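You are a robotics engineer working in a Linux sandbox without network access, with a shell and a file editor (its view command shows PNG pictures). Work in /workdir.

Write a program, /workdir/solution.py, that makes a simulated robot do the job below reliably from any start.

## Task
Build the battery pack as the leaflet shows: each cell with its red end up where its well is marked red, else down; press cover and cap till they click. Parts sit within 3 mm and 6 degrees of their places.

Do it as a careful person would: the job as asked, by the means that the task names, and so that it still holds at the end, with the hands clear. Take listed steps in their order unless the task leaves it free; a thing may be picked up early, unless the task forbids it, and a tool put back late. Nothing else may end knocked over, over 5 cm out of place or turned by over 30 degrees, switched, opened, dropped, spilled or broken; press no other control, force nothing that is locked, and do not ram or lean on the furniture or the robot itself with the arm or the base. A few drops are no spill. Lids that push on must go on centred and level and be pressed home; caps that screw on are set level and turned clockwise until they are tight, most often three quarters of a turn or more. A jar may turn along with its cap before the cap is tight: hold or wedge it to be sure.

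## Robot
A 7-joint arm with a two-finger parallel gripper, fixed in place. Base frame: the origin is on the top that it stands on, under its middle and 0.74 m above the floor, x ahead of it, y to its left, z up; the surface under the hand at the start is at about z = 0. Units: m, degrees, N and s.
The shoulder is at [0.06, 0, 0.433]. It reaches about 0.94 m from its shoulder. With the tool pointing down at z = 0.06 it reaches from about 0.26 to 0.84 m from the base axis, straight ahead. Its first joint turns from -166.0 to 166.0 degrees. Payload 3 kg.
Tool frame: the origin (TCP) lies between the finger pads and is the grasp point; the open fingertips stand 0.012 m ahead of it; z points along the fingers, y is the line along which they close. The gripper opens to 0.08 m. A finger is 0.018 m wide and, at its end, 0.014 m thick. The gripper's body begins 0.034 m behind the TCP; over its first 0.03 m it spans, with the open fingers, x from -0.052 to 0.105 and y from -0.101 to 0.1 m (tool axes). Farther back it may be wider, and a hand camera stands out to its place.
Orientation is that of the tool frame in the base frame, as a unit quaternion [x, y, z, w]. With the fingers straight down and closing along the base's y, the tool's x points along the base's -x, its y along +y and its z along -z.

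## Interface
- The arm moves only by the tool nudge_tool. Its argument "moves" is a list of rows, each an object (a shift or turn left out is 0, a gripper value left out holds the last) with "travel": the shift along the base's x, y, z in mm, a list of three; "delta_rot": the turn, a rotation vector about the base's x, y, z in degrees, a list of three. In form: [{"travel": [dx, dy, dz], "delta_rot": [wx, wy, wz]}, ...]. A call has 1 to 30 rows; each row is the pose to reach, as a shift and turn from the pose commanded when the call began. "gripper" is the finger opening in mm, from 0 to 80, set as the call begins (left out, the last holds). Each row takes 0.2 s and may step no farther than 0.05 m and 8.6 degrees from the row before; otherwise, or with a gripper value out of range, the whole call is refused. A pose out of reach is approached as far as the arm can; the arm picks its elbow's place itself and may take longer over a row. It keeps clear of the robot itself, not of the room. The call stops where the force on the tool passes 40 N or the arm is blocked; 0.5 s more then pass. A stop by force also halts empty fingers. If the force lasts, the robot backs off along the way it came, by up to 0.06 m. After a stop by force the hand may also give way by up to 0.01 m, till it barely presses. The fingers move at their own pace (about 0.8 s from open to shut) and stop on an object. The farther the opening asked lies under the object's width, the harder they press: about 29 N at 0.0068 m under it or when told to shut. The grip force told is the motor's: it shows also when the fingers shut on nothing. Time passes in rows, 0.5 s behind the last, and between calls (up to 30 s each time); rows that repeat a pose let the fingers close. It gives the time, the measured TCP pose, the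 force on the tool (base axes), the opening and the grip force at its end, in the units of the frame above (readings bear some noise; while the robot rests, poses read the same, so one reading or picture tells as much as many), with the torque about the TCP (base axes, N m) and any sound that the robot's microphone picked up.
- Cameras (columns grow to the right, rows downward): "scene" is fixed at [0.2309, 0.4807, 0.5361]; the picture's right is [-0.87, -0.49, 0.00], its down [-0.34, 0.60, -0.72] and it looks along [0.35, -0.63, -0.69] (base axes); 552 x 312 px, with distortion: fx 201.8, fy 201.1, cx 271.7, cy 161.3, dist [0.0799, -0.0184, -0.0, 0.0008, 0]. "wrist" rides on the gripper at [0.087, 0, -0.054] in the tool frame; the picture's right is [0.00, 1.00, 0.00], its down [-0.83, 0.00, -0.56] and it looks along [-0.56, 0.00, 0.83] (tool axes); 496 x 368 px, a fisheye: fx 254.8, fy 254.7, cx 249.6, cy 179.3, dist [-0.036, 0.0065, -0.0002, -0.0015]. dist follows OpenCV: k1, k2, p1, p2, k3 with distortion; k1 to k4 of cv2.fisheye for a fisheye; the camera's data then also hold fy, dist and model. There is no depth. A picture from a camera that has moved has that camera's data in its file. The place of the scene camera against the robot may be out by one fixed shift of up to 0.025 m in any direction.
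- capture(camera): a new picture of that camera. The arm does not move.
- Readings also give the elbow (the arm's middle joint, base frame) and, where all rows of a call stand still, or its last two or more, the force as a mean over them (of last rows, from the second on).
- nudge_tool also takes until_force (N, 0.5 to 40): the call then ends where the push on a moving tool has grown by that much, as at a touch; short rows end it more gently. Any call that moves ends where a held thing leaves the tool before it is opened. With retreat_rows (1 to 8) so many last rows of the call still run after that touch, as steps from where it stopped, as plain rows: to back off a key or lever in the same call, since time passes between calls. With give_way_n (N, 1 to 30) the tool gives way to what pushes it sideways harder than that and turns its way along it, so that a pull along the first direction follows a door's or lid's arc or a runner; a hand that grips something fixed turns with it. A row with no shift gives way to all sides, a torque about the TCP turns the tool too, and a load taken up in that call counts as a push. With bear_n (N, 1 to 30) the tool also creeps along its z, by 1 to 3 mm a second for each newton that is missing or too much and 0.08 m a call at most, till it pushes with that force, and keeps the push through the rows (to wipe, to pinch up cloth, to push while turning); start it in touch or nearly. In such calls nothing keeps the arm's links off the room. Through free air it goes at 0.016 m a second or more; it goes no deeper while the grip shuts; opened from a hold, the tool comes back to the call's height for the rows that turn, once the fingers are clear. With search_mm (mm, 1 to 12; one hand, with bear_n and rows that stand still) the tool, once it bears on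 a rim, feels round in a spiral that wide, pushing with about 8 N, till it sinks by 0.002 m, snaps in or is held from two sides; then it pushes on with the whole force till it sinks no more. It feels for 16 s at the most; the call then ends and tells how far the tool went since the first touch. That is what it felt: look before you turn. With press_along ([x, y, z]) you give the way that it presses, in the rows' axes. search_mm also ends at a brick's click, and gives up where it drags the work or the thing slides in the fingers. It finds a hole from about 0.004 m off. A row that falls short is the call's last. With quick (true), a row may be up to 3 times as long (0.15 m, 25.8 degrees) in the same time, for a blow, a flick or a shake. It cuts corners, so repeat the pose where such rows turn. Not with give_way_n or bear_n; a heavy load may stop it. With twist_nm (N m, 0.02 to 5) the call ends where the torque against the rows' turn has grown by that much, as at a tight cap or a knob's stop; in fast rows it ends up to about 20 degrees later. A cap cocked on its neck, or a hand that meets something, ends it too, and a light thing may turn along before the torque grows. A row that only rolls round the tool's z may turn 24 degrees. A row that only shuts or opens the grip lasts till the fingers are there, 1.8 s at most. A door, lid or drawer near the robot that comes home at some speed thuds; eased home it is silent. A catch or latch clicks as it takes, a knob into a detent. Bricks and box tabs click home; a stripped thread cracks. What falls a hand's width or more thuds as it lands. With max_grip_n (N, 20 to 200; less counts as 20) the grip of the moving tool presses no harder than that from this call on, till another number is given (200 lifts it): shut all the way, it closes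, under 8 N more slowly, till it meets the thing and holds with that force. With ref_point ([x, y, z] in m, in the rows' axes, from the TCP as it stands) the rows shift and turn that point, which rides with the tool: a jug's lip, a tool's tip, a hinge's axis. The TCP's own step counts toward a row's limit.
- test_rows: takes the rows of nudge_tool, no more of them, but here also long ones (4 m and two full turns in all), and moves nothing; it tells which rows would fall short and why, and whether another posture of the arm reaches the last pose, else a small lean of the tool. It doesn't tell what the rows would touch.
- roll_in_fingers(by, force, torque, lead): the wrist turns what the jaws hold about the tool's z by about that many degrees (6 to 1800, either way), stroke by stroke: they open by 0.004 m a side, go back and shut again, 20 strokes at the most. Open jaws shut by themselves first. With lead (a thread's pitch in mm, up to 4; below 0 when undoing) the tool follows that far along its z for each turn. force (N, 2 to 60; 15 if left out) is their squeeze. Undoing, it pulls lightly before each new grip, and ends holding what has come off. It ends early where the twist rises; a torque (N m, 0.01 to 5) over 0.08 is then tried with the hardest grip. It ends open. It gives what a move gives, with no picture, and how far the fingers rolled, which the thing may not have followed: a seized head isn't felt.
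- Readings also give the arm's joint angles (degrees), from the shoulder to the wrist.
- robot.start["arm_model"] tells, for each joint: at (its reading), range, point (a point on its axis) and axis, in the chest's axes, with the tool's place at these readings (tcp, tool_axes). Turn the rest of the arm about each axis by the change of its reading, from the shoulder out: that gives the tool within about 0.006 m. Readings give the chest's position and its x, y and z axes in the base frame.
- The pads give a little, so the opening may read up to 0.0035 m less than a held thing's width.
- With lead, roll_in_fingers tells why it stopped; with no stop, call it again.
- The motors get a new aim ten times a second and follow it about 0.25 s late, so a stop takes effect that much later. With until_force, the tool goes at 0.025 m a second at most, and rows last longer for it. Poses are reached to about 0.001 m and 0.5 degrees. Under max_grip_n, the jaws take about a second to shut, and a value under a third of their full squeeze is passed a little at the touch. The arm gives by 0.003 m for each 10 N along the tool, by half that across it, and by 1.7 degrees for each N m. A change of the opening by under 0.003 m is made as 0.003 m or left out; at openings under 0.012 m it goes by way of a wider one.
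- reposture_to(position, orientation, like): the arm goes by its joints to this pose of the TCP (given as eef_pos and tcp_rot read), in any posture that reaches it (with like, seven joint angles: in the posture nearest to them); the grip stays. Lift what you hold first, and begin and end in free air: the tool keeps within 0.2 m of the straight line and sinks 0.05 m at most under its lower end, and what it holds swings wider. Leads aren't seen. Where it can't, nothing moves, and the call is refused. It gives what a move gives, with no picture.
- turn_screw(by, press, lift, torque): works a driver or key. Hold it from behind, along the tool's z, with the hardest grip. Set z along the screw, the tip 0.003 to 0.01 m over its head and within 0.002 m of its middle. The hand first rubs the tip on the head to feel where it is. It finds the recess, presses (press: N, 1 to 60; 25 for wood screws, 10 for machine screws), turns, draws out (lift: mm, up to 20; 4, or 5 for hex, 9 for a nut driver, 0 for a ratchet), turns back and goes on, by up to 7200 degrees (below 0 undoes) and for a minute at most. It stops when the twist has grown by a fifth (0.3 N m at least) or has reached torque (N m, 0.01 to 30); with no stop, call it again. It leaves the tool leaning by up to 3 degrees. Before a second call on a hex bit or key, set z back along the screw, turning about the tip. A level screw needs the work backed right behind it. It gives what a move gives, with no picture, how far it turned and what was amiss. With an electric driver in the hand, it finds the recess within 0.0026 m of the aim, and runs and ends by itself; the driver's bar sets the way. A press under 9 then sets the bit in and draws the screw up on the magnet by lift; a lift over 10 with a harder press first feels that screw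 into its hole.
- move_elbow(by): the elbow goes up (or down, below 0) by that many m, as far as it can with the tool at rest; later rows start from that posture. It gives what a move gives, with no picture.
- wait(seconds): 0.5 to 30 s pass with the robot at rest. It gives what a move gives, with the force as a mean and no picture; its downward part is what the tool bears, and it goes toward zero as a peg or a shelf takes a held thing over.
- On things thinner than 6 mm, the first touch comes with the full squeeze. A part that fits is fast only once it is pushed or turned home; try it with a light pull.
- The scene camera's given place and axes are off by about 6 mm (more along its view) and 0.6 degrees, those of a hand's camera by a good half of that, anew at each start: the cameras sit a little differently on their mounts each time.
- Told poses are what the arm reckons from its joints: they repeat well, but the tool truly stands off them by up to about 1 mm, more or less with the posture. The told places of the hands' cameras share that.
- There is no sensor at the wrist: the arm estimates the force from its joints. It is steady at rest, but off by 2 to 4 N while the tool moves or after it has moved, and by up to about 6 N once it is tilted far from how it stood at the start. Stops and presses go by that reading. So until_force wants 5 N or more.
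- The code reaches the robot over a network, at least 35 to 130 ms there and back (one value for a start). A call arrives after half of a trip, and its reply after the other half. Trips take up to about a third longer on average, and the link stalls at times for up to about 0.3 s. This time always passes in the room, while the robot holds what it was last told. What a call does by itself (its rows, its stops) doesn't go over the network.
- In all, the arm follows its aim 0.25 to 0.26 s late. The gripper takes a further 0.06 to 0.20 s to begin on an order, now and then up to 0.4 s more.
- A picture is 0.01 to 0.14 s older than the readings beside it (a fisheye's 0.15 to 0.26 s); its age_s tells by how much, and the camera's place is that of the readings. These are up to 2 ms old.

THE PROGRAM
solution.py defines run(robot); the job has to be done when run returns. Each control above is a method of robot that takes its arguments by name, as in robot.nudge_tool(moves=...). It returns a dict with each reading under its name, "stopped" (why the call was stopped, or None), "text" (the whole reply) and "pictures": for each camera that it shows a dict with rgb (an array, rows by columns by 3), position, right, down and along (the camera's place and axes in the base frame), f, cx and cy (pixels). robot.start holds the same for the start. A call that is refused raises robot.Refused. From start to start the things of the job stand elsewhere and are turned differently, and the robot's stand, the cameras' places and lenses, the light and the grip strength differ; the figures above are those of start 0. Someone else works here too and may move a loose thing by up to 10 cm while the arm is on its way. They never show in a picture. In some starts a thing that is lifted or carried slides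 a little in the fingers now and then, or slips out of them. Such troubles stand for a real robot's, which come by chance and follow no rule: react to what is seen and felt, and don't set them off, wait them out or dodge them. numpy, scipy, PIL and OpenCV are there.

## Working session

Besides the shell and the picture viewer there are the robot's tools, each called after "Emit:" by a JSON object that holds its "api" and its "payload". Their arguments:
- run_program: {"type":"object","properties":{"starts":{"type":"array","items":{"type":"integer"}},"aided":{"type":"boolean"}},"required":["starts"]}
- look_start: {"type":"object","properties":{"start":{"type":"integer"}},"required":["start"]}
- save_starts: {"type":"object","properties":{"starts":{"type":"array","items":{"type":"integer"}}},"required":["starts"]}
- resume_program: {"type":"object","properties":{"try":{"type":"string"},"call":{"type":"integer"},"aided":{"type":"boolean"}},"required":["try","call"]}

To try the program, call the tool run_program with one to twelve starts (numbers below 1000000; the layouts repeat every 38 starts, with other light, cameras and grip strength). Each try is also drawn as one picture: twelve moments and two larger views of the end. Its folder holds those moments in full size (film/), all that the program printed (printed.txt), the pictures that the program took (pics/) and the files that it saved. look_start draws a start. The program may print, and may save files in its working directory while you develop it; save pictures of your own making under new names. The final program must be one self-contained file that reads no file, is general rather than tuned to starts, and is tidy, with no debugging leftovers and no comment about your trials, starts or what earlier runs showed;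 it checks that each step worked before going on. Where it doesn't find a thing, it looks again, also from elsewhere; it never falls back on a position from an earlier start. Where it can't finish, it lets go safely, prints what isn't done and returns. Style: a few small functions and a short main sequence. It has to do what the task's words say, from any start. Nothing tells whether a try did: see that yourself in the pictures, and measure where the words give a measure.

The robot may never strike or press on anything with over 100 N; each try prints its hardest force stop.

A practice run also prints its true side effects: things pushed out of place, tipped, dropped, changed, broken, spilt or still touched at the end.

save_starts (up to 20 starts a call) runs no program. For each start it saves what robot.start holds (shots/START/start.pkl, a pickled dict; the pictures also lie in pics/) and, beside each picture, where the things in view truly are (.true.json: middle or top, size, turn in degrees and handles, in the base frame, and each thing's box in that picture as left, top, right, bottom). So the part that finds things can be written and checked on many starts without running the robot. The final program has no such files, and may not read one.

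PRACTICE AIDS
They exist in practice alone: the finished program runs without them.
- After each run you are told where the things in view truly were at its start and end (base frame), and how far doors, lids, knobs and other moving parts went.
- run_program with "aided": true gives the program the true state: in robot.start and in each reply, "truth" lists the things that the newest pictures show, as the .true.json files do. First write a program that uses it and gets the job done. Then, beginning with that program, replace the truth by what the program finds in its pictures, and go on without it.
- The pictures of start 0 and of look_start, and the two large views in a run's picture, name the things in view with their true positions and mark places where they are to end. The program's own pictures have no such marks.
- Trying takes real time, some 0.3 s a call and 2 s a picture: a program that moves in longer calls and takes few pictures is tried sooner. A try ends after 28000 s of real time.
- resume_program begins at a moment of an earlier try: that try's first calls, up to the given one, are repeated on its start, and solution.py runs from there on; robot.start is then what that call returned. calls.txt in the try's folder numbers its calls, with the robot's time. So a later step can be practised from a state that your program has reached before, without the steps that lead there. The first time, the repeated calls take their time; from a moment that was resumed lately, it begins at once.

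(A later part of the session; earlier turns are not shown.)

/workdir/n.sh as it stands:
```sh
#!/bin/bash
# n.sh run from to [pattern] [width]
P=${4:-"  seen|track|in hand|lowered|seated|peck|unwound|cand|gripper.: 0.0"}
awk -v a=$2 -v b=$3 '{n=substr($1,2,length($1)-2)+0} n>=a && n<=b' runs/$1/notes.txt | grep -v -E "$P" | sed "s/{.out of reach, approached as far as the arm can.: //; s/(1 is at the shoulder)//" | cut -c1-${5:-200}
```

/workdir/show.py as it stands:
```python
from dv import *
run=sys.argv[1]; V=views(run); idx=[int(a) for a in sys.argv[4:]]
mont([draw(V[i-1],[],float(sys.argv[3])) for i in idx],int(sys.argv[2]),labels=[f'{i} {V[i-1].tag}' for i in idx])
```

Emit:
{"api": "run_program", "payload": {"starts": [120,121,122,123,124,125], "aided": true}}

```text
start 120: the program ran to its end; ended at 1479 s after 603 calls; force stops 0; side effects: none; picture: runs/036_start120/film.png
truly, at the start (base frame, m): cell spacer middle [0.294, 0.301, 0.026], turned 33.0 degrees; battery cell middle [0.216, 0.044, 0.022], turned -179.0 degrees; battery cell middle [0.227, 0.187, 0.027], turned -177.0 degrees; battery cell middle [0.425, 0.29, 0.022], turned -149.0 degrees; battery cell middle [0.283, 0.135, 0.027], turned -177.0 degrees; battery cell middle [0.538, 0.038, 0.027], turned -165.0 degrees; battery cell middle [0.65, 0.152, 0.022], turned 62.0 degrees; battery cell middle [0.523, 0.09, 0.027], turned -165.0 degrees; battery cell middle [0.704, 0.142, 0.022], turned -172.0 degrees; link board middle [0.428, 0.362, 0.023], turned -18.0 degrees; battery cover middle [0.616, 0.325, 0.036], turned 31.0 degrees; terminal cap middle [0.177, 0.328, 0.008], turned -19.0 degrees; battery pack leaflet middle [0.499, 0.523, 0.133], turned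 2.0 degrees; battery case middle [0.463, 0.2, 0.021], turned 0.0 degrees; cell stand middle [0.255, 0.161, 0.009], turned 3.0 degrees
truly, at the end (base frame, m): cell spacer middle [0.461, 0.199, 0.04], turned 0.0 degrees; battery cell middle [0.422, 0.212, 0.035], turned -119.0 degrees; link board middle [0.462, 0.199, 0.08], turned 0.0 degrees; battery cover middle [0.573, 0.336, 0.03], turned 146.0 degrees; terminal cap middle [0.177, 0.328, 0.008], turned -19.0 degrees; battery case middle [0.463, 0.199, 0.021], turned 0.0 degrees; battery pack leaflet middle [0.499, 0.523, 0.133], turned 2.0 degrees; cell stand middle [0.556, 0.072, 0.009], turned 15.0 degrees; upper drill shell middle [0.853, 0.22, 0.015], turned 0.0 degrees
Trying again, as it was dropped.
Trying again, as no cover was found.
Trying again, as no cover was found.
Trying again, as no cover was found.
Trying again, as no cover was found.
Trying again, as no cover was found.
Trying again, as no cover was found.
Trying again, as no cover was found.
Trying again, as the hand could not get at the cover.
Stopped, as no cover was found. Still to be put in: cover, cap.

start 121: the program ran to its end; ended at 2472 s after 947 calls; force stops 0; side effects: none; picture: runs/036_start121/film.png
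truly, at the start (base frame, m): cell spacer middle [0.579, 0.261, 0.026], turned 136.0 degrees; battery cell middle [0.357, 0.199, 0.022], turned -13.0 degrees; battery cell middle [0.3, 0.095, 0.027], turned 39.0 degrees; battery cell middle [0.487, -0.021, 0.022], turned 37.0 degrees; battery cell middle [0.224, 0.103, 0.027], turned 39.0 degrees; battery cell middle [0.172, -0.089, 0.027], turned 15.0 degrees; battery cell middle [0.097, -0.225, 0.022], turned 36.0 degrees; battery cell middle [0.186, -0.142, 0.027], turned 15.0 degrees; battery cell middle [0.172, -0.246, 0.022], turned 30.0 degrees; link board middle [0.391, -0.125, 0.023], turned 61.0 degrees; battery cover middle [0.244, -0.274, 0.036], turned 51.0 degrees; terminal cap middle [0.611, 0.053, 0.008], turned -120.0 degrees; cell stand middle [0.262, 0.099, 0.009], turned -141.0 degrees; battery case middle [0.309, -0.044, 0.021], turned -135.0 degrees
truly, at the end (base frame, m): battery cover middle [0.311, -0.043, 0.068], turned -135.0 degrees; terminal cap middle [0.293, -0.062, 0.1], turned 44.0 degrees; cell stand middle [0.153, -0.122, 0.009], turned -165.0 degrees; upper drill shell middle [0.048, -0.335, 0.015], turned -135.0 degrees; battery pack leaflet middle [0.541, -0.273, 0.133], turned -135.0 degrees; battery case middle [0.31, -0.045, 0.021], turned -135.0 degrees
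Trying again, as it was dropped.
Trying again, as it was dropped.
Trying again, as the cap is not where it was seen.
Trying again, as the hand could not get at the cap.
Trying again, as the cap is not where it was seen.
Trying again, as no cap was found.
Trying again, as no cap was found.
Trying again, as the cap is not where it was seen.
Trying again, as the arm fell short.
Trying again, as it was dropped.
Trying again, as the arm fell short.
Trying again, as the cap is not where it was seen.
Trying again, as no cap was found.
Trying again, as no cap was found.
Trying again, as no cap was found.
Trying again, as no cap was found.
Trying again, as no cap was found.
Trying again, as no cap was found.
Stopped, as no cap was found. Still to be put in: cap.

start 122: the program ran to its end; ended at 1262 s after 616 calls; force stops 1, the hardest at 40 N; side effects: none; picture: runs/036_start122/film.png
truly, at the start (base frame, m): cell spacer middle [-0.004, 0.506, 0.026], turned -142.0 degrees; battery cell middle [0.074, 0.311, 0.022], turned -135.0 degrees; battery cell middle [0.189, 0.329, 0.027], turned -146.0 degrees; battery cell middle [0.062, 0.401, 0.022], turned 58.0 degrees; battery cell middle [0.264, 0.315, 0.027], turned -146.0 degrees; battery cell middle [0.33, 0.545, 0.027], turned -125.0 degrees; battery cell middle [0.487, 0.573, 0.022], turned -62.0 degrees; battery cell middle [0.286, 0.576, 0.027], turned -125.0 degrees; battery cell middle [0.195, 0.658, 0.022], turned 30.0 degrees; link board middle [0.124, 0.61, 0.023], turned -7.0 degrees; battery cover middle [0.277, 0.746, 0.036], turned 130.0 degrees; terminal cap middle [-0.139, 0.295, 0.008], turned -8.0 degrees; cell stand middle [0.226, 0.322, 0.009], turned 34.0 degrees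; battery case middle [0.186, 0.468, 0.021], turned 45.0 degrees; cell stand middle [0.324, 0.583, 0.009], turned 55.0 degrees; upper drill shell middle [0.447, 0.759, 0.015], turned 45.0 degrees
truly, at the end (base frame, m): link board middle [0.184, 0.466, 0.08], turned 46.0 degrees; battery cover middle [0.184, 0.465, 0.069], turned 44.0 degrees; terminal cap middle [-0.139, 0.295, 0.008], turned -8.0 degrees; battery case middle [0.186, 0.467, 0.021], turned 45.0 degrees; cell stand middle [0.226, 0.322, 0.009], turned 34.0 degrees; cell stand middle [0.323, 0.582, 0.009], turned 55.0 degrees
Trying again, as it was dropped.
Trying again, as no cover was found.
Trying again, as the hand met something.
Trying again, as no link board was found.
Trying again, as no link board was found.
Trying again, as no link board was found.
Trying again, as the hand could not get at the link board.
Trying again, as the hand could not get at the link board.
Trying again, as the hand could not get at the link board.
Stopped, as the hand could not get at the link board. Still to be put in: cover, link board, cap.

start 123: the program ran to its end; ended at 1492 s after 642 calls; force stops 1, the hardest at 40 N; side effects: none; picture: runs/036_start123/film.png
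truly, at the start (base frame, m): cell spacer middle [0.141, 0.338, 0.026], turned -40.0 degrees; battery cell middle [0.304, 0.051, 0.022], turned 50.0 degrees; battery cell middle [0.177, 0.207, 0.027], turned -161.0 degrees; battery cell middle [0.522, 0.299, 0.022], turned -162.0 degrees; battery cell middle [0.245, 0.173, 0.027], turned -161.0 degrees; battery cell middle [0.524, 0.095, 0.027], turned 169.0 degrees; battery cell middle [0.63, -0.044, 0.022], turned 153.0 degrees; battery cell middle [0.534, 0.148, 0.027], turned 169.0 degrees; battery cell middle [0.679, 0.159, 0.022], turned -125.0 degrees; link board middle [0.442, 0.336, 0.023], turned 116.0 degrees; battery cover middle [0.633, 0.245, 0.036], turned -11.0 degrees; terminal cap middle [0.398, 0.083, 0.008], turned 124.0 degrees; battery pack leaflet middle [0.469, 0.524, 0.133], turned -1.0 degrees; cell stand middle [0.211, 0.19, 0.009], turned 19.0 degrees; battery case middle [0.413, 0.2, 0.021], turned 0.0 degrees
truly, at the end (base frame, m): cell spacer middle [0.408, 0.199, 0.039], turned -180.0 degrees; link board middle [0.408, 0.199, 0.08], turned 0.0 degrees; battery cover middle [0.434, 0.205, 0.103], turned -1.0 degrees; terminal cap middle [0.398, 0.083, 0.008], turned 124.0 degrees; battery pack leaflet middle [0.469, 0.524, 0.133], turned -1.0 degrees; cell stand middle [0.555, 0.117, 0.009], turned -10.0 degrees; battery case middle [0.412, 0.199, 0.021], turned 0.0 degrees; upper drill shell middle [0.803, 0.221, 0.015], turned 0.0 degrees
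Trying again, as the red-up cell slipped from the fingers.
Trying again, as the red-up cell is not where it was seen.
Trying again, as it was dropped.
Trying again, as the hand met something.
Trying again, as no link board was found.
Trying again, as no link board was found.
Trying again, as no link board was found.
Trying again, as no link board was found.
Trying again, as no link board was found.
Trying again, as no link board was found.
Trying again, as no link board was found.
Stopped, as no link board was found. Still to be put in: cover, link board, cap.

start 124: the program ran to its end; ended at 878 s after 562 calls; force stops 0; side effects: none; picture: runs/036_start124/film.png
truly, at the start (base frame, m): cell spacer middle [0.337, 0.398, 0.026], turned -97.0 degrees; battery cell middle [0.37, 0.112, 0.022], turned -63.0 degrees; battery cell middle [0.263, 0.242, 0.027], turned 180.0 degrees; battery cell middle [0.284, 0.296, 0.022], turned 155.0 degrees; battery cell middle [0.317, 0.188, 0.027], turned 180.0 degrees; battery cell middle [0.601, 0.243, 0.027], turned -179.0 degrees; battery cell middle [0.692, 0.15, 0.022], turned -58.0 degrees; battery cell middle [0.6, 0.297, 0.027], turned -179.0 degrees; battery cell middle [0.717, 0.386, 0.022], turned -163.0 degrees; link board middle [0.464, 0.402, 0.023], turned -36.0 degrees; battery cover middle [0.524, 0.049, 0.036], turned -169.0 degrees; terminal cap middle [0.243, 0.427, 0.008], turned -53.0 degrees; battery pack leaflet middle [0.46, 0.574, 0.133], turned 0.0 degrees; cell stand middle [0.29, 0.215, 0.009], turned 0.0 degrees
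truly, at the end (base frame, m): battery cover middle [0.46, 0.249, 0.068], turned 1.0 degrees; terminal cap middle [0.486, 0.25, 0.1], turned 180.0 degrees; battery case middle [0.463, 0.249, 0.021], turned 0.0 degrees; cell stand middle [0.627, 0.271, 0.009], turned 1.0 degrees; cell stand middle [0.289, 0.215, 0.009], turned 0.0 degrees; battery pack leaflet middle [0.46, 0.574, 0.133], turned 0.0 degrees; upper drill shell middle [0.853, 0.271, 0.015], turned 0.0 degrees
Trying again, as the red-up cell slipped from the fingers.
Trying again, as it was dropped.
Trying again, as it was dropped.
Trying again, as it was dropped.
The battery pack is built.

start 125: the program ran to its end; ended at 2058 s after 920 calls; force stops 0; side effects: none; picture: runs/036_start125/film.png
truly, at the start (base frame, m): cell spacer middle [0.228, 0.383, 0.026], turned 111.0 degrees; battery cell middle [0.302, 0.061, 0.022], turned -29.0 degrees; battery cell middle [0.373, 0.127, 0.027], turned 169.0 degrees; battery cell middle [0.634, 0.405, 0.022], turned 67.0 degrees; battery cell middle [0.415, 0.063, 0.027], turned 169.0 degrees; battery cell middle [0.576, 0.14, 0.027], turned 173.0 degrees; battery cell middle [0.732, 0.246, 0.022], turned 100.0 degrees; battery cell middle [0.583, 0.194, 0.027], turned 173.0 degrees; battery cell middle [0.73, 0.331, 0.022], turned -70.0 degrees; link board middle [0.467, 0.383, 0.023], turned 33.0 degrees; battery cover middle [0.638, 0.307, 0.036], turned 2.0 degrees; terminal cap middle [0.225, 0.261, 0.008], turned 38.0 degrees; cell stand middle [0.394, 0.095, 0.009], turned -11.0 degrees; cell stand middle [0.606, 0.164, 0.009], turned -7.0 degrees; battery case middle [0.463, 0.25, 0.021], turned 0.0 degrees
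truly, at the end (base frame, m): link board middle [0.462, 0.248, 0.08], turned 0.0 degrees; battery cover middle [0.461, 0.249, 0.068], turned 0.0 degrees; terminal cap middle [0.441, 0.264, 0.079], turned -1.0 degrees; battery case middle [0.463, 0.249, 0.021], turned 0.0 degrees; cell stand middle [0.606, 0.164, 0.009], turned -7.0 degrees; battery pack leaflet middle [0.46, 0.574, 0.133], turned 0.0 degrees; upper drill shell middle [0.853, 0.27, 0.015], turned 0.0 degrees; cell stand middle [0.395, 0.094, 0.009], turned -11.0 degrees
Trying again, as the spacer is not where it was seen.
Trying again, as the red-up cell slipped from the fingers.
Trying again, as the red-up cell is not where it was seen.
Trying again, as the red-up cell slipped from the fingers.
Trying again, as the red-up cell slipped from the fingers.
Trying again, as the red-up cell slipped from the fingers.
Trying again, as the white-up cell slipped from the fingers.
Trying again, as it was dropped.
Trying again, as it was dropped.
Trying again, as it was dropped.
Trying again, as the cap is not where it was seen.
Trying again, as no cap was found.
Trying again, as no cap was found.
Trying again, as the cap is not where it was seen.
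Trying again, as no cap was found.
Trying again, as no cap was found.
Trying again, as no cap was found.
Stopped, as no cap was found. Still to be put in: cap.
```

```bash
cd /workdir; for s in 120 121 122 123 124 125; do echo "--- $s"; awk '/DROP/{p=1} p' runs/036_start$s/notes.txt | grep -E "DROP|LANDED|SETBACK|plan|draw|board check|seen (cap|cover|link)|heard" | sed -E 's/ unreached.*//; s/ +/ /g' | cut -c1-150 | head -32; done
```

```text
--- 120
[72] DROP cover 7 12 [584.5, 282.1, 170.0]
[72] SETBACK it was dropped [584.5, 282.1, 170.0, -70.5, -0.1, -179.9]
[75] LANDED battery cover [0.573, 0.336, 0.03] 146.00 119
[79] seen cap [176.6, 328.2, 0.0, 161.4, 0.0, 0.0] 0.91
[83] seen cap [176.9, 327.8, 0.0, 161.3, 0.0, 0.0] 0.91
[83] SETBACK no cover was found [596.6, 267.8, 269.8, -63.6, -19.9, -179.9]
[86] LANDED battery cover [0.573, 0.336, 0.03] 146.00 119
[90] seen cap [176.3, 328.2, 0.0, 160.6, 0.0, 0.0] 0.89
[94] seen cap [177.0, 327.8, 0.0, 161.3, 0.0, 0.0] 0.91
[94] SETBACK no cover was found [596.9, 267.9, 270.3, -63.5, -20.3, -179.9]
[97] LANDED battery cover [0.573, 0.336, 0.03] 146.00 119
[101] seen cap [176.1, 328.1, -0.0, 160.6, 0.0, 0.0] 0.88
[105] seen cap [176.8, 327.8, -0.0, 160.9, 0.0, 0.0] 0.86
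[105] SETBACK no cover was found [596.8, 267.4, 270.3, -63.5, -19.9, -179.8]
[108] LANDED battery cover [0.573, 0.336, 0.03] 146.00 119
[112] seen cap [176.7, 327.5, 0.0, 160.6, 0.0, 0.0] 0.90
[116] seen cap [176.9, 327.5, 0.0, 162.2, 0.0, 0.0] 0.83
[116] SETBACK no cover was found [596.7, 267.4, 270.4, -63.4, -19.8, -180.0]
[119] LANDED battery cover [0.573, 0.336, 0.03] 146.00 119
[123] seen cap [176.4, 327.5, 0.0, 160.8, 0.0, 0.0] 0.89
[127] seen cap [176.9, 327.4, 0.0, 161.5, 0.0, 0.0] 0.88
[127] SETBACK no cover was found [597.0, 267.3, 270.1, -63.4, -20.0, -179.9]
[130] LANDED battery cover [0.573, 0.336, 0.03] 146.00 119
[134] seen cap [176.5, 327.2, -0.0, 160.9, 0.0, 0.0] 0.88
[138] seen cap [177.1, 327.2, -0.0, 161.8, 0.0, 0.0] 0.86
[138] SETBACK no cover was found [595.9, 268.0, 269.8, -63.6, -20.1, 180.0]
[141] LANDED battery cover [0.573, 0.336, 0.03] 146.00 119
[145] seen cap [176.3, 327.7, 0.0, 160.7, 0.0, 0.0] 0.94
[149] seen cap [176.6, 327.3, 0.0, 162.0, 0.0, 0.0] 0.85
[149] SETBACK no cover was found [596.5, 268.0, 270.0, -63.5, -20.1, 179.9]
[152] LANDED battery cover [0.573, 0.336, 0.03] 146.00 119
[156] seen cap [176.2, 327.4, -0.0, 161.3, 0.0, 0.0] 0.88
--- 121
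[64] DROP cover 12 30 [304.9, -197.7, 169.3]
[64] SETBACK it was dropped [304.9, -197.7, 169.3, 111.5, -15.3, 179.7]
[67] seen cover [314.8, -221.8, -0.0, 112.4, 0.0, -0.0] 0.72
[67] board check 0.70
[67] LANDED battery cover [0.315, -0.221, 0.036] 112.00 0
[67] plan cover [314.8, -221.8, -0.0, 112.4, 0.0, -0.0] grasp [26.0, 0.0, 68.0, 180.0, 15.0, 0.0] cost 1.01 1.76
[68] seen cover [315.3, -221.5, -0.0, 112.6, 0.0, -0.0] 0.76
[72] mv t=457 {'bear_n': 20, 'press_along': [0, 0, -1]} err [ 0.6 0.1 -0.9] {'heard': 'snap'} F [2.5, 2.0, 19.0] w 29.80 27.80
[73] plan cap [611.5, 52.9, -0.0, -119.8, 0.0, 0.0] grasp [0.0, 0.0, 17.0, 90.0, 15.0, 0.0] cost 1.03 1.08
[74] seen cap [611.1, 52.9, -0.0, -119.6, 0.0, 0.0] 0.95
[76] DROP cap 18 22 [372.3, -72.0, 178.8]
[76] SETBACK it was dropped [372.3, -72.0, 178.8, 135.7, -15.8, -179.4]
[79] LANDED terminal cap [0.53, -0.139, 0.02] 134.00 131
[83] seen cap [532.5, -141.5, 12.2, 135.9, 32.7, 4.5] 0.75
[83] plan cap [532.5, -141.5, 12.2, -44.1, -32.7, -4.5] grasp [0.0, 0.0, 17.0, 0.0, 15.0, 0.0] cost 2.57 2.03
[84] seen cap [527.5, -133.7, 24.6, 40.2, 3.8, 147.2] 0.58
[85] SETBACK the cap is not where it was seen [520.9, -126.4, 60.8, 135.0, 17.9, -176.1]
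[88] LANDED terminal cap [0.53, -0.139, 0.02] 134.00 131
[92] seen cap [533.1, -143.3, 14.3, 141.3, 46.5, 14.2] 0.75
[92] draw cap [533.1, -143.3, 14.3, 141.3, 46.5, 14.2] [-30. 52. 0.] ([529.0, -145.1, 50.6, -45.0, -15.0, 0.0], np.float64(3.487421849397049))
[92] SETBACK the hand could not get at the cap [499.1, -92.9, 28.9, 135.3, 15.2, -179.9]
[95] seen cap [528.0, -135.5, 24.2, -39.0, -46.5, 165.8] 0.52
[95] LANDED terminal cap [0.531, -0.139, 0.02] 134.00 134
[95] plan cap [528.0, -135.5, 24.2, 141.0, 46.5, -165.8] grasp [0.0, 0.0, -2.2, 180.0, -30.0, 180.0] cost 5.36 1.52
[96] SETBACK the cap is not where it was seen [526.9, -134.3, 141.5, 133.4, 17.0, -170.3]
[99] LANDED terminal cap [0.531, -0.139, 0.02] 134.00 134
[107] SETBACK no cap was found [251.2, -269.1, 269.9, -144.4, -20.0, 179.5]
[110] LANDED terminal cap [0.531, -0.139, 0.02] 134.00 134
[118] SETBACK no cap was found [251.4, -268.8, 269.6, -144.3, -20.3, 179.8]
[121] LANDED terminal cap [0.531, -0.139, 0.02] 134.00 134
[129] seen cap [530.6, -135.3, 34.3, -46.5, -8.1, 170.8] 0.79
[129] plan cap [530.6, -135.3, 34.3, 133.5, 8.1, -170.8] grasp [0.0, 0.0, -2.2, 180.0, 0.0, 180.0] cost 5.89 0.02
--- 122
[65] DROP cover 16 16 [203.4, 485.0, 169.5]
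[65] SETBACK it was dropped [203.4, 485.0, 169.5, -135.2, 0.0, 179.9]
[68] LANDED battery cover [0.184, 0.465, 0.069] 44.00 0
[72] seen cap [-139.0, 294.7, -0.0, 172.4, 0.0, 0.0] 0.89
[76] seen cap [-139.8, 294.7, 0.0, 172.5, 0.0, 0.0] 0.93
[76] SETBACK no cover was found [225.4, 577.2, 269.9, -16.1, -19.9, -179.9]
[79] LANDED battery cover [0.184, 0.465, 0.069] 44.00 0
[83] seen cap [-138.3, 294.5, -0.0, 172.1, 0.0, 0.0] 0.92
[87] seen cap [-139.7, 294.7, 0.0, 172.5, 0.0, 0.0] 0.96
[87] seen cover [-117.1, 721.2, 34.8, -45.4, 2.0, 96.5] 0.67
[87] board check 0.21
[87] plan cover [-117.1, 721.2, 34.8, -45.4, 2.0, 96.5] grasp [26.0, 5.0, 64.0, -90.0, -40.0, 0.0] cost 11.81 2.14
[87] SETBACK the hand met something [-112.2, 662.6, 258.7, 30.8, -51.8, -170.1]
[90] seen cover [-70.4, 736.2, 66.0, 45.7, -7.2, -24.4] 0.67
[90] LANDED battery cover [0.184, 0.465, 0.069] 44.00 0
[94] seen cap [-138.9, 294.7, 0.0, 172.2, 0.0, 0.0] 0.89
[98] seen cap [-139.9, 294.8, 0.0, 172.5, 0.0, 0.0] 0.97
[98] SETBACK no link board was found [225.1, 576.3, 269.4, -16.2, -20.4, 180.0]
[101] LANDED battery cover [0.184, 0.465, 0.069] 44.00 0
[105] seen cap [-139.0, 294.7, -0.0, 172.0, 0.0, 0.0] 0.91
[109] seen cap [-140.0, 295.0, 0.0, 172.5, 0.0, 0.0] 0.98
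[109] SETBACK no link board was found [225.5, 576.8, 269.5, -16.4, -20.5, -179.8]
[112] LANDED battery cover [0.184, 0.465, 0.069] 44.00 0
[116] seen cap [-139.3, 294.7, -0.0, 171.5, 0.0, 0.0] 0.93
[120] seen cap [-139.7, 294.8, 0.0, 171.7, 0.0, 0.0] 0.94
[120] SETBACK no link board was found [225.0, 576.5, 269.7, -16.3, -20.5, -179.9]
[123] LANDED battery cover [0.184, 0.465, 0.069] 44.00 0
[127] seen cap [-138.8, 294.7, -0.0, 172.7, 0.0, 0.0] 0.93
[131] seen cap [-139.7, 295.0, 0.0, 172.8, 0.0, 0.0] 0.92
[131] seen link board [575.2, 764.4, 60.5, 62.2, 48.1, 11.8] 0.69
[131] draw link board [575.2, 764.4, 60.5, 62.2, 48.1, 11.8] [42. 42. 0.] False
[131] SETBACK the hand could not get at the link board [225.9, 577.1, 269.4, -16.0, -20.2, -179.9]
--- 123
[84] DROP cover 12 13 [460.6, 204.5, 170.4]
[84] SETBACK it was dropped [460.6, 204.5, 170.4, -91.5, -0.3, 179.8]
[87] seen cap [397.7, 82.2, 0.0, 125.0, 0.0, 0.0] 0.64
[87] LANDED battery cover [0.434, 0.205, 0.103] -1.00 0
[91] seen cap [397.7, 83.1, 0.0, 123.9, 0.0, 0.0] 0.75
[91] seen cover [313.6, 599.2, 41.5, 65.9, 10.3, -93.3] 0.73
[91] board check 0.17
[91] plan cover [313.6, 599.2, 41.5, 65.9, 10.3, -93.3] grasp [26.0, -5.0, 64.0, 90.0, -55.0, 0.0] cost 2.13 2.82
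[91] SETBACK the hand met something [473.1, 487.1, 266.0, -85.7, -28.6, 173.6]
[94] LANDED battery cover [0.434, 0.205, 0.103] -1.00 0
[98] seen cap [397.3, 82.8, -0.0, 124.2, 0.0, 0.0] 0.62
[98] seen cover [434.5, 204.6, 67.1, -1.5, 0.2, -0.1] 0.79
[102] seen cover [434.6, 204.6, 67.1, -1.5, 0.2, -0.1] 0.80
[102] seen cap [397.4, 82.3, 0.0, 123.5, 0.0, 0.0] 0.90
[102] SETBACK no link board was found [587.7, 287.7, 270.5, -61.4, -20.1, -179.7]
[105] seen cover [434.2, 204.5, 67.1, -1.4, 0.2, -0.1] 0.81
[105] LANDED battery cover [0.434, 0.205, 0.103] -1.00 0
[109] seen cover [434.6, 204.8, 67.1, -1.6, 0.2, -0.1] 0.85
[109] seen cap [397.4, 83.0, 0.0, 124.1, 0.0, 0.0] 0.76
[113] seen cover [434.7, 204.5, 67.1, -1.5, 0.2, -0.1] 0.72
[113] seen cap [397.9, 82.5, 0.0, 123.5, 0.0, 0.0] 0.71
[113] SETBACK no link board was found [587.5, 287.5, 270.3, -61.7, -20.0, -179.5]
[116] LANDED battery cover [0.434, 0.205, 0.103] -1.00 0
[120] seen cover [434.3, 204.8, 67.1, -1.4, 0.2, -0.1] 0.83
[120] seen cap [397.2, 83.0, 0.0, 124.2, 0.0, 0.0] 0.77
[124] seen cover [434.7, 204.9, 67.1, -1.5, 0.2, -0.1] 0.73
[124] seen cap [397.6, 82.8, 0.0, 123.7, 0.0, 0.0] 0.78
[124] SETBACK no link board was found [586.4, 286.9, 269.9, -61.5, -19.8, 179.9]
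[127] seen cover [434.5, 204.8, 67.1, -1.5, 0.2, -0.1] 0.71
[127] LANDED battery cover [0.434, 0.205, 0.103] -1.00 0
[131] seen cover [435.0, 204.9, 67.1, -1.5, 0.2, -0.1] 0.83
[131] seen cap [397.9, 83.0, -0.0, 124.6, 0.0, 0.0] 0.78
--- 124
[72] DROP cover 20 27 [499.5, 184.9, 168.9]
[72] SETBACK it was dropped [499.5, 184.9, 168.9, -50.7, -0.2, -179.8]
[75] LANDED battery cover [0.544, -0.023, 0.033] 55.00 90
[79] seen cap [243.1, 427.6, 0.0, 126.9, 0.0, 0.0] 0.84
[79] seen cover [574.0, -43.9, 32.8, 54.8, 0.1, -89.7] 0.76
[79] board check 0.80
[79] plan cover [574.0, -43.9, 32.8, 54.8, 0.1, -89.7] grasp [26.0, -5.0, 64.0, 90.0, -90.0, 0.0] cost 0.36 0.10
[80] seen cover [573.5, -43.6, 32.8, 54.7, 0.1, -89.7] 0.70
[84] seen cover [500.9, 119.6, 33.0, -60.6, 0.0, -90.0] 0.71
[84] plan cover [500.9, 119.6, 33.0, -60.6, 0.0, -90.0] grasp [26.0, -5.0, 64.0, 90.0, -40.0, -0.0] cost 2.66 2.11
[85] seen cover [501.3, 120.0, 33.0, -60.6, 0.0, -90.0] 0.75
[89] seen cover [464.3, 394.6, 0.0, 30.0, 0.0, -0.0] 0.77
[89] plan cover [464.3, 394.6, 0.0, 30.0, 0.0, -0.0] grasp [26.0, 0.0, 68.0, 90.0, 0.0, 0.0] cost 0.11 0.05
[90] seen cover [464.6, 394.6, 0.0, 29.8, 0.0, 0.0] 0.81
[98] mv t=594 {'bear_n': 20, 'press_along': [0, 0, -1]} err [ 0.4 -0.1 -1.4] {'heard': 'snap'} F [-2.9, 1.0, 19.0] w 33.10 42.30
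[99] plan cap [243.1, 427.6, 0.0, 126.9, 0.0, 0.0] grasp [0.0, 0.0, 17.0, 90.0, 0.0, 0.0] cost 1.11 0.05
[100] seen cap [242.6, 427.2, -0.0, 127.0, 0.0, 0.0] 1.00
[102] DROP cap 5 24 [243.0, 426.7, 133.4]
[102] SETBACK it was dropped [243.0, 426.7, 133.4, 37.0, -0.1, -179.9]
[105] seen cap [244.6, 415.9, 0.0, 123.0, 0.0, 0.0] 0.92
[105] LANDED terminal cap [0.245, 0.416, 0.008] -57.00 0
[105] plan cap [244.6, 415.9, 0.0, 123.0, 0.0, 0.0] grasp [0.0, 0.0, 17.0, 90.0, 0.0, 0.0] cost 0.36 0.05
[106] seen cap [245.0, 416.1, 0.0, 123.2, 0.0, 0.0] 1.00
[108] DROP cap 22 24 [463.2, 275.8, 179.8]
[108] SETBACK it was dropped [463.2, 275.8, 179.8, -75.6, 0.5, 179.6]
[111] seen cap [498.6, 329.2, 14.8, 177.5, 0.0, 180.0] 0.86
[111] LANDED terminal cap [0.498, 0.329, 0.008] -2.00 180
[111] plan cap [498.6, 329.2, 14.8, -2.5, -0.0, 180.0] grasp [0.0, 0.0, -2.2, -90.0, -30.0, -180.0] cost 1.60 1.92
[112] seen cap [498.7, 328.9, 14.8, 177.7, 0.0, 180.0] 0.81
[116] seen cap [520.9, 58.7, 14.8, -150.2, 0.0, -180.0] 0.93
[116] plan cap [520.9, 58.7, 14.8, -150.2, 0.0, -180.0] grasp [-13.0, 0.0, -2.2, 180.0, -50.0, 180.0] cost 3.39 3.57
[117] seen cap [521.5, 58.5, 14.8, -150.5, 0.0, -180.0] 1.00
--- 125
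[145] DROP cover 5 11 [636.2, 300.0, 170.5]
[145] SETBACK it was dropped [636.2, 300.0, 170.5, -88.1, 0.1, -179.9]
[148] seen cover [609.5, 304.3, 0.0, 6.5, 0.0, 0.0] 0.80
[148] board check 0.78
[148] LANDED battery cover [0.61, 0.305, 0.036] 6.00 0
[148] plan cover [609.5, 304.3, 0.0, 6.5, 0.0, 0.0] grasp [26.0, 0.0, 68.0, 90.0, 0.0, 0.0] cost 0.08 0.05
[149] seen cover [609.1, 304.2, 0.0, 6.3, 0.0, 0.0] 0.83
[154] mv t=1008 {'bear_n': 12, 'press_along': [0, 0, -1]} err [ 0.1 0.9 -1.5] {'heard': 'snap'} F [-1.2, -0.7, 10.9] w 33.40 27.20
[155] plan cap [224.8, 260.4, -0.0, -142.1, 0.0, 0.0] grasp [0.0, 0.0, 17.0, 0.0, 0.0, 0.0] cost 0.45 0.26
[156] seen cap [225.4, 260.2, 0.0, 37.6, 0.0, 0.0] 1.00
[158] DROP cap 12 36 [265.2, 271.2, 179.8]
[158] SETBACK it was dropped [265.2, 271.2, 179.8, 0.1, 0.1, 179.9]
[161] seen cap [266.5, 270.7, 0.0, 176.4, 0.0, 0.0] 0.89
[161] LANDED terminal cap [0.266, 0.271, 0.008] -3.00 0
[161] plan cap [266.5, 270.7, 0.0, -3.6, 0.0, 0.0] grasp [0.0, 0.0, 17.0, 90.0, 0.0, 0.0] cost 0.04 0.05
[162] seen cap [266.2, 271.2, 0.0, 177.1, 0.0, 0.0] 0.93
[164] DROP cap 15 17 [440.9, 263.4, 179.2]
[164] SETBACK it was dropped [440.9, 263.4, 179.2, -90.6, 0.3, 179.7]
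[167] LANDED terminal cap [0.441, 0.264, 0.079] -1.00 0
[171] seen cap [582.9, 474.2, 57.6, 94.0, 5.2, 3.5] 0.67
[171] plan cap [582.9, 474.2, 57.6, 94.0, 5.2, 3.5] grasp [0.0, 0.0, 17.0, 0.0, -15.0, 0.0] cost 0.54 1.01
[172] seen cap [584.1, 478.3, 57.6, 85.8, 5.2, 3.5] 0.44
[173] SETBACK the cap is not where it was seen [584.3, 480.4, 96.3, -87.0, 9.8, 176.5]
[176] LANDED terminal cap [0.441, 0.264, 0.079] -1.00 0
[184] SETBACK no cap was found [577.3, 302.2, 269.9, -60.0, -19.9, 179.9]
[187] LANDED terminal cap [0.441, 0.264, 0.079] -1.00 0
[195] SETBACK no cap was found [577.7, 302.4, 270.3, -60.1, -19.8, -180.0]
[198] LANDED terminal cap [0.441, 0.264, 0.079] -1.00 0
[202] seen cap [583.0, 473.6, 58.8, 93.9, 5.3, 2.9] 0.68
[202] plan cap [583.0, 473.6, 58.8, 93.9, 5.3, 2.9] grasp [0.0, 0.0, 17.0, 0.0, -15.0, 0.0] cost 2.03 1.01
[203] seen cap [582.1, 476.9, 58.8, 98.8, 5.3, 2.9] 0.50
[204] SETBACK the cap is not where it was seen [582.5, 478.6, 97.6, -86.9, 9.6, 176.4]
```

```bash
cd /workdir; grep -l . runs/0{1,2,3}*/notes.txt | wc -l; grep -h "slipped" runs/*/notes.txt | sed -E 's/.*the ([a-z -]+) slipped.*/\1/' | sort | uniq -c; grep "slipped" runs/*/notes.txt | grep -v cell | cut -c1-170; ls runs | cut -c1-3 | uniq -c | awk '{printf "%s:%s ",$2,$1}'
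```

```text
120
      1 cover
      2 link board
     18 red-up cell
      1 spacer
     14 white-up cell
runs/022_start28/notes.txt:[12] SETBACK the spacer slipped from the fingers [409.6, 249.1, 118.1, 179.7, -0.5, -180.0]
runs/031_start12/notes.txt:[70] SETBACK the link board slipped from the fingers [515.3, 329.1, 127.5, -85.7, 0.3, -179.8]
runs/032_start106/notes.txt:[65] SETBACK the cover slipped from the fingers [560.1, 262.9, 184.0, -90.4, 0.4, 179.9]
runs/033_start117/notes.txt:[60] SETBACK the link board slipped from the fingers [248.9, -427.9, 127.5, 173.2, 0.3, -179.4]
002:1 004:1 005:1 006:1 007:1 008:4 009:2 010:2 011:4 012:4 013:8 014:1 015:1 016:1 017:1 018:6 019:1 020:4 021:10 022:10 023:12 024:1 025:1 026:6 027:6 028:1 029:1 030:1 031:8 032:12 033:8 034:2 035:2 036:6 
```

```bash
cd /workdir; python show.py 036_start121 3 1 77 78 79 84 85 93; ./n.sh 036_start121 129 175 "track|in hand|unwound|cand|seen (red|white|cell)|==|gripper.: 0.0" 170 | sed -E 's/ unreached.*//; s/ +/ /g' | head -50
```

```text
[129] seen cap [530.6, -135.3, 34.3, -46.5, -8.1, 170.8] 0.79
[129] unwinding [28.1, -54.9, -84.5, 146.0, -64.3, 64.4, -0.5]
[129] plan cap [530.6, -135.3, 34.3, 133.5, 8.1, -170.8] grasp [0.0, 0.0, -2.2, 180.0, 0.0, 180.0] cost 5.89 0.02
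[130] seen cap [529.3, -131.7, 34.3, -140.7, -9.1, -171.8] 0.50
[131] near [528.9, -130.5, 34.3, 125.5, 8.1, -170.8] 0.39
[131] SETBACK the cap is not where it was seen [529.0, -130.7, 58.2, 133.7, 8.0, -170.9]
[134] seen cap [526.8, -136.1, 24.6, -46.5, -44.7, -178.9] 0.89
[134] LANDED terminal cap [0.531, -0.139, 0.02] 134.00 134
[134] plan cap [526.8, -136.1, 24.6, 133.5, 44.7, 178.9] grasp [0.0, 0.0, -2.2, 180.0, -30.0, 180.0] cost 2.99 1.52
[135] seen cap [527.6, -136.4, 24.6, -46.1, -44.7, -178.9] 1.00
[136] near [527.4, -136.5, 24.6, 134.4, 44.7, 178.9] 0.66
[137] gripped [0.8, -0.2, -0.2, -0.3, 0.0, -0.2] 0.64
[138] mv t=1206 {'until_force': 6} err [-0.2 0.2 10.9] TOUCH F [-0.2, -0.2, -0.3] w 36.60 27.60
[139] seen cap [485.3, 155.4, 14.8, -119.8, 0.0, -180.0] 0.99
[139] unwinding [-37.2, -11.9, 59.3, 151.3, 17.7, 36.2, -57.9]
[139] plan cap [485.3, 155.4, 14.8, -119.8, 0.0, -180.0] grasp [-13.0, 0.0, -2.2, 180.0, -50.0, 180.0] cost 3.33 3.08
[140] seen cap [485.4, 155.4, 14.8, -119.4, 0.0, -180.0] 1.00
[141] near [485.3, 155.5, 14.8, -119.6, 0.0, -180.0] 1.00
[142] gripped [0.0, -0.6, -0.1, 0.2, 0.1, -0.4] 0.98
[143] mv t=1255 {'until_force': 6} err [ 0. -0.6 11.7] TOUCH F [0.7, -1.4, 0.3] w 36.30 28.20
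[144] seen cap [506.6, 19.2, 20.5, 121.2, 90.0, 0.0] 0.71
[144] plan cap [506.6, 19.2, 20.5, 121.2, 90.0, 0.0] grasp [-13.0, 0.0, 17.0, 180.0, 50.0, 0.0] cost 3.56 3.32
[144] mv t=1280 {'gripper': 55.0} err [ 0.2 -1.9 0.2] 'row 7 (row 7: joint 2, 7 at its end ; short by 0.002 m and 8.0 degrees)'} F [1.6, 1.5, -1.3] w 55.50 0.10
[144] SETBACK the arm fell short [498.0, 31.8, 145.7, 129.1, 40.1, -179.8]
[147] seen cap [506.6, 19.8, 20.5, 120.5, 90.0, 0.0] 0.71
[147] LANDED terminal cap [0.503, 0.026, 0.021] -87.00 90
[147] unwinding [-91.0, 72.2, 96.3, 145.0, -74.3, 79.0, 4.3]
[147] plan cap [506.6, 19.8, 20.5, 120.5, 90.0, 0.0] grasp [-13.0, 0.0, 17.0, 180.0, 50.0, 0.0] cost 4.84 3.32
[148] seen cap [507.5, 19.5, 20.5, 120.4, 90.0, 0.0] 0.91
[149] near [507.3, 19.1, 20.5, 119.1, 90.0, 0.0] 0.91
[150] gripped [-0.7, 0.0, -0.1, 3.8, -0.0, 3.3] 0.72
[151] mv t=1353 {'until_force': 6} err [-0.1 0.3 12.9] TOUCH F [0.5, 1.1, 0.7] w 36.60 28.40
[152] seen cap [445.3, 110.2, 0.0, -120.2, 0.0, 0.0] 1.00
[152] plan cap [445.3, 110.2, 0.0, -120.2, 0.0, 0.0] grasp [0.0, 0.0, 17.0, 90.0, 15.0, 0.0] cost 1.07 1.08
[153] seen cap [445.8, 110.4, 0.0, 60.2, 0.0, 0.0] 0.93
[154] near [446.0, 110.2, 0.0, -119.8, 0.0, 0.0] 0.98
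[155] gripped [-0.3, -0.4, 0.4, 0.2, 0.1, -0.1] 0.87
[155] DROP cap 14 18 [364.7, -61.0, 179.1]
[155] SETBACK it was dropped [364.7, -61.0, 179.1, 136.3, -15.3, 179.8]
[158] seen cap [401.3, -49.0, 10.6, 128.1, -32.2, 1.5] 0.94
[158] LANDED terminal cap [0.404, -0.051, 0.017] 128.00 32
[158] unwinding [115.8, 10.9, -125.1, 151.5, 14.9, 36.0, -55.7]
[158] plan cap [401.3, -49.0, 10.6, 128.1, -32.2, 1.5] grasp [0.0, 0.0, 17.0, 0.0, 15.0, 0.0] cost 1.19 2.03
[159] seen cap [401.6, -49.0, 10.6, 128.3, -32.2, 1.5] 0.96
[160] near [400.8, -49.0, 10.6, 128.7, -32.2, 1.5] 0.54
[161] gripped [-1.5, -0.4, 0.8, 2.4, 0.0, 0.4] 0.55
[162] peck [0. 0. 0.] [-0. -0.5 6.7] 0.16 True
[163] SLID [-0.3, 0.2, -0.5, 0.0, 0.2, 0.0] 0.66
[163] mv t=1453 {'until_force': 6} err [-0.3 -0.3 1.5] TOUCH {'heard': 'snap'} F [-0.2, -1.1, -0.9] w 36.60 27.70
[163] lowered [-0.0, 0.2, 0.5, 0.2, 0.2, 0.3]
```

View /workdir/v/m.png

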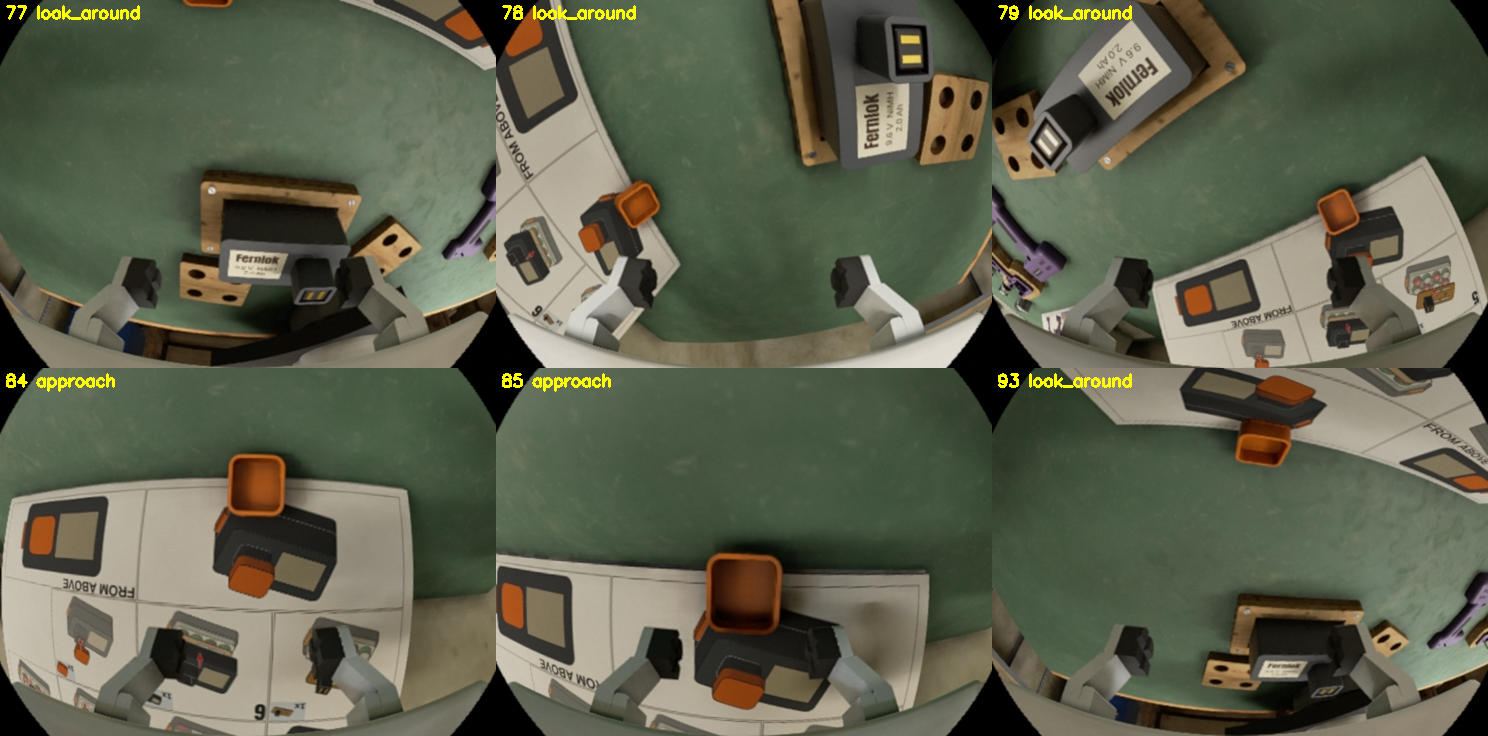

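```bash
cd /workdir; ./n.sh 036_start121 163 168 "track|in hand|unwound|seen (red|white|cell)|==|gripper.: 0.0" 200 | sed -E 's/ unreached.*//; s/ +/ /g' | head -24;  ./n.sh 036_start121 79 88 "track|in hand|unwound|seen (red|white|cell)|==|gripper.: 0.0" 200 | sed -E 's/ unreached.*//; s/ +/ /g' | head -30; grep "find leaflet" runs/036_start121/notes.txt
```

```text
[163] SLID [-0.3, 0.2, -0.5, 0.0, 0.2, 0.0] 0.66
[163] mv t=1453 {'until_force': 6} err [-0.3 -0.3 1.5] TOUCH {'heard': 'snap'} F [-0.2, -1.1, -0.9] w 36.60 27.70
[163] lowered [-0.0, 0.2, 0.5, 0.2, 0.2, 0.3]
[163] mv t=1455 {} err [ -0.3 0.2 -24.4] "row 2 (row 2: the arm would meet the robot's body; short by 0.025 m and 0.0 degrees)"} F [1.1, -0.8, -1.0] w 44.60 0.10
[163] SETBACK the arm fell short [292.7, -60.2, 134.0, -137.3, -14.9, -178.9]
[163] mv t=1456 {} err [ 0.1 0. -40.1] "row 1 (row 1: the arm would meet the robot's body; short by 0.04 m and 0.0 degrees)"} F [0.9, -0.5, -1.1] w 44.60 0.10
[166] cand cap [187.0, 0.7, 32.0, 67.3, 12.9, 28.9] 0.90 1.56
[166] seen cap [187.0, 0.7, 32.0, 67.3, 12.9, 28.9] 0.90
[166] cand cap [160.8, 15.3, 22.1, -75.8, -25.5, -72.7] 0.79 1.36
[166] cand cap [190.9, -21.4, 44.1, 45.2, -1.1, -4.1] 0.78 1.35
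[166] cand cap [182.1, 17.7, 30.1, -175.8, 14.2, -77.4] 0.78 1.35
[166] cand cap [136.7, 29.5, 13.0, -143.3, 1.3, 23.9] 0.76 1.30
[166] cand cap [232.1, -25.6, 64.1, 68.7, 11.0, -16.9] 0.73 1.25
[166] cand cap [205.0, -32.9, 31.9, 79.3, -2.8, -8.4] 0.68 1.18
[166] cand cap [228.7, -35.3, 63.3, 50.1, 1.0, -8.6] 0.60 1.04
[166] cand cap [236.4, -26.3, 81.6, -127.0, -3.7, -145.5] 0.58 0.99
[166] cand cap [245.3, -39.2, 91.8, -136.8, 2.0, -153.0] 0.54 0.94
[166] cand cap [225.8, -35.3, 83.0, -137.0, 4.9, -153.5] 0.48 0.83
[166] cand cap [202.2, -99.7, 23.7, -167.6, 53.0, 48.6] 0.45 0.78
[166] LANDED terminal cap [0.293, -0.062, 0.1] 44.00 0
[166] unwinding [126.0, 8.1, -139.4, 151.4, 9.0, 35.6, -51.7]
[166] plan cap [187.0, 0.7, 32.0, -112.7, -12.9, -28.9] grasp [0.0, 0.0, 17.0, 90.0, 15.0, 0.0] cost 14.35 1.08
[167] SETBACK the cap is not where it was seen [195.6, 1.1, 145.3, 145.2, -42.6, -162.0]
[79] cand cap [529.5, -135.0, 23.3, -46.1, -40.9, 175.1] 0.67 1.15
[79] cand cap [531.6, -134.2, 21.7, -143.1, -5.7, -129.4] 0.66 1.13
[79] cand cap [533.3, -138.4, 1.0, 42.2, 3.2, 14.9] 0.63 1.08
[79] LANDED terminal cap [0.53, -0.139, 0.02] 134.00 131
[83] cand cap [532.5, -141.5, 12.2, 135.9, 32.7, 4.5] 0.75 1.29
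[83] seen cap [532.5, -141.5, 12.2, 135.9, 32.7, 4.5] 0.75
[83] cand cap [533.0, -144.0, 14.7, 137.8, 50.8, 10.4] 0.73 1.25
[83] cand cap [533.3, -143.6, 13.8, 142.4, 46.8, 15.0] 0.72 1.24
[83] cand cap [530.2, -136.2, 27.8, -45.9, -8.1, 170.4] 0.53 0.92
[83] cand cap [396.2, -305.2, 30.2, 129.8, 4.4, 7.2] 0.50 0.85
[83] unwinding [14.4, -17.9, -71.9, 150.4, -28.1, 39.3, -24.6]
[83] plan cap [532.5, -141.5, 12.2, -44.1, -32.7, -4.5] grasp [0.0, 0.0, 17.0, 0.0, 15.0, 0.0] cost 2.57 2.03
[84] seen cap [527.5, -133.7, 24.6, 40.2, 3.8, 147.2] 0.58
[85] near [525.8, -133.6, 24.6, -51.5, -32.7, -4.5] 0.00
[85] SETBACK the cap is not where it was seen [520.9, -126.4, 60.8, 135.0, 17.9, -176.1]
[88] cand cap [530.5, -140.3, 21.1, -49.0, -28.5, -175.8] 0.61 0.92
[88] cand cap [530.6, -140.2, 21.2, -47.8, -28.5, -177.3] 0.60 0.90
[88] cand cap [530.5, -139.2, 18.5, -134.6, 0.0, -157.7] 0.47 0.70
[88] LANDED terminal cap [0.53, -0.139, 0.02] 134.00 131
[9] find leaflet [474.8, -204.1, -6.1, -135.0, 0.0, 0.0] 0.87 0.87
```

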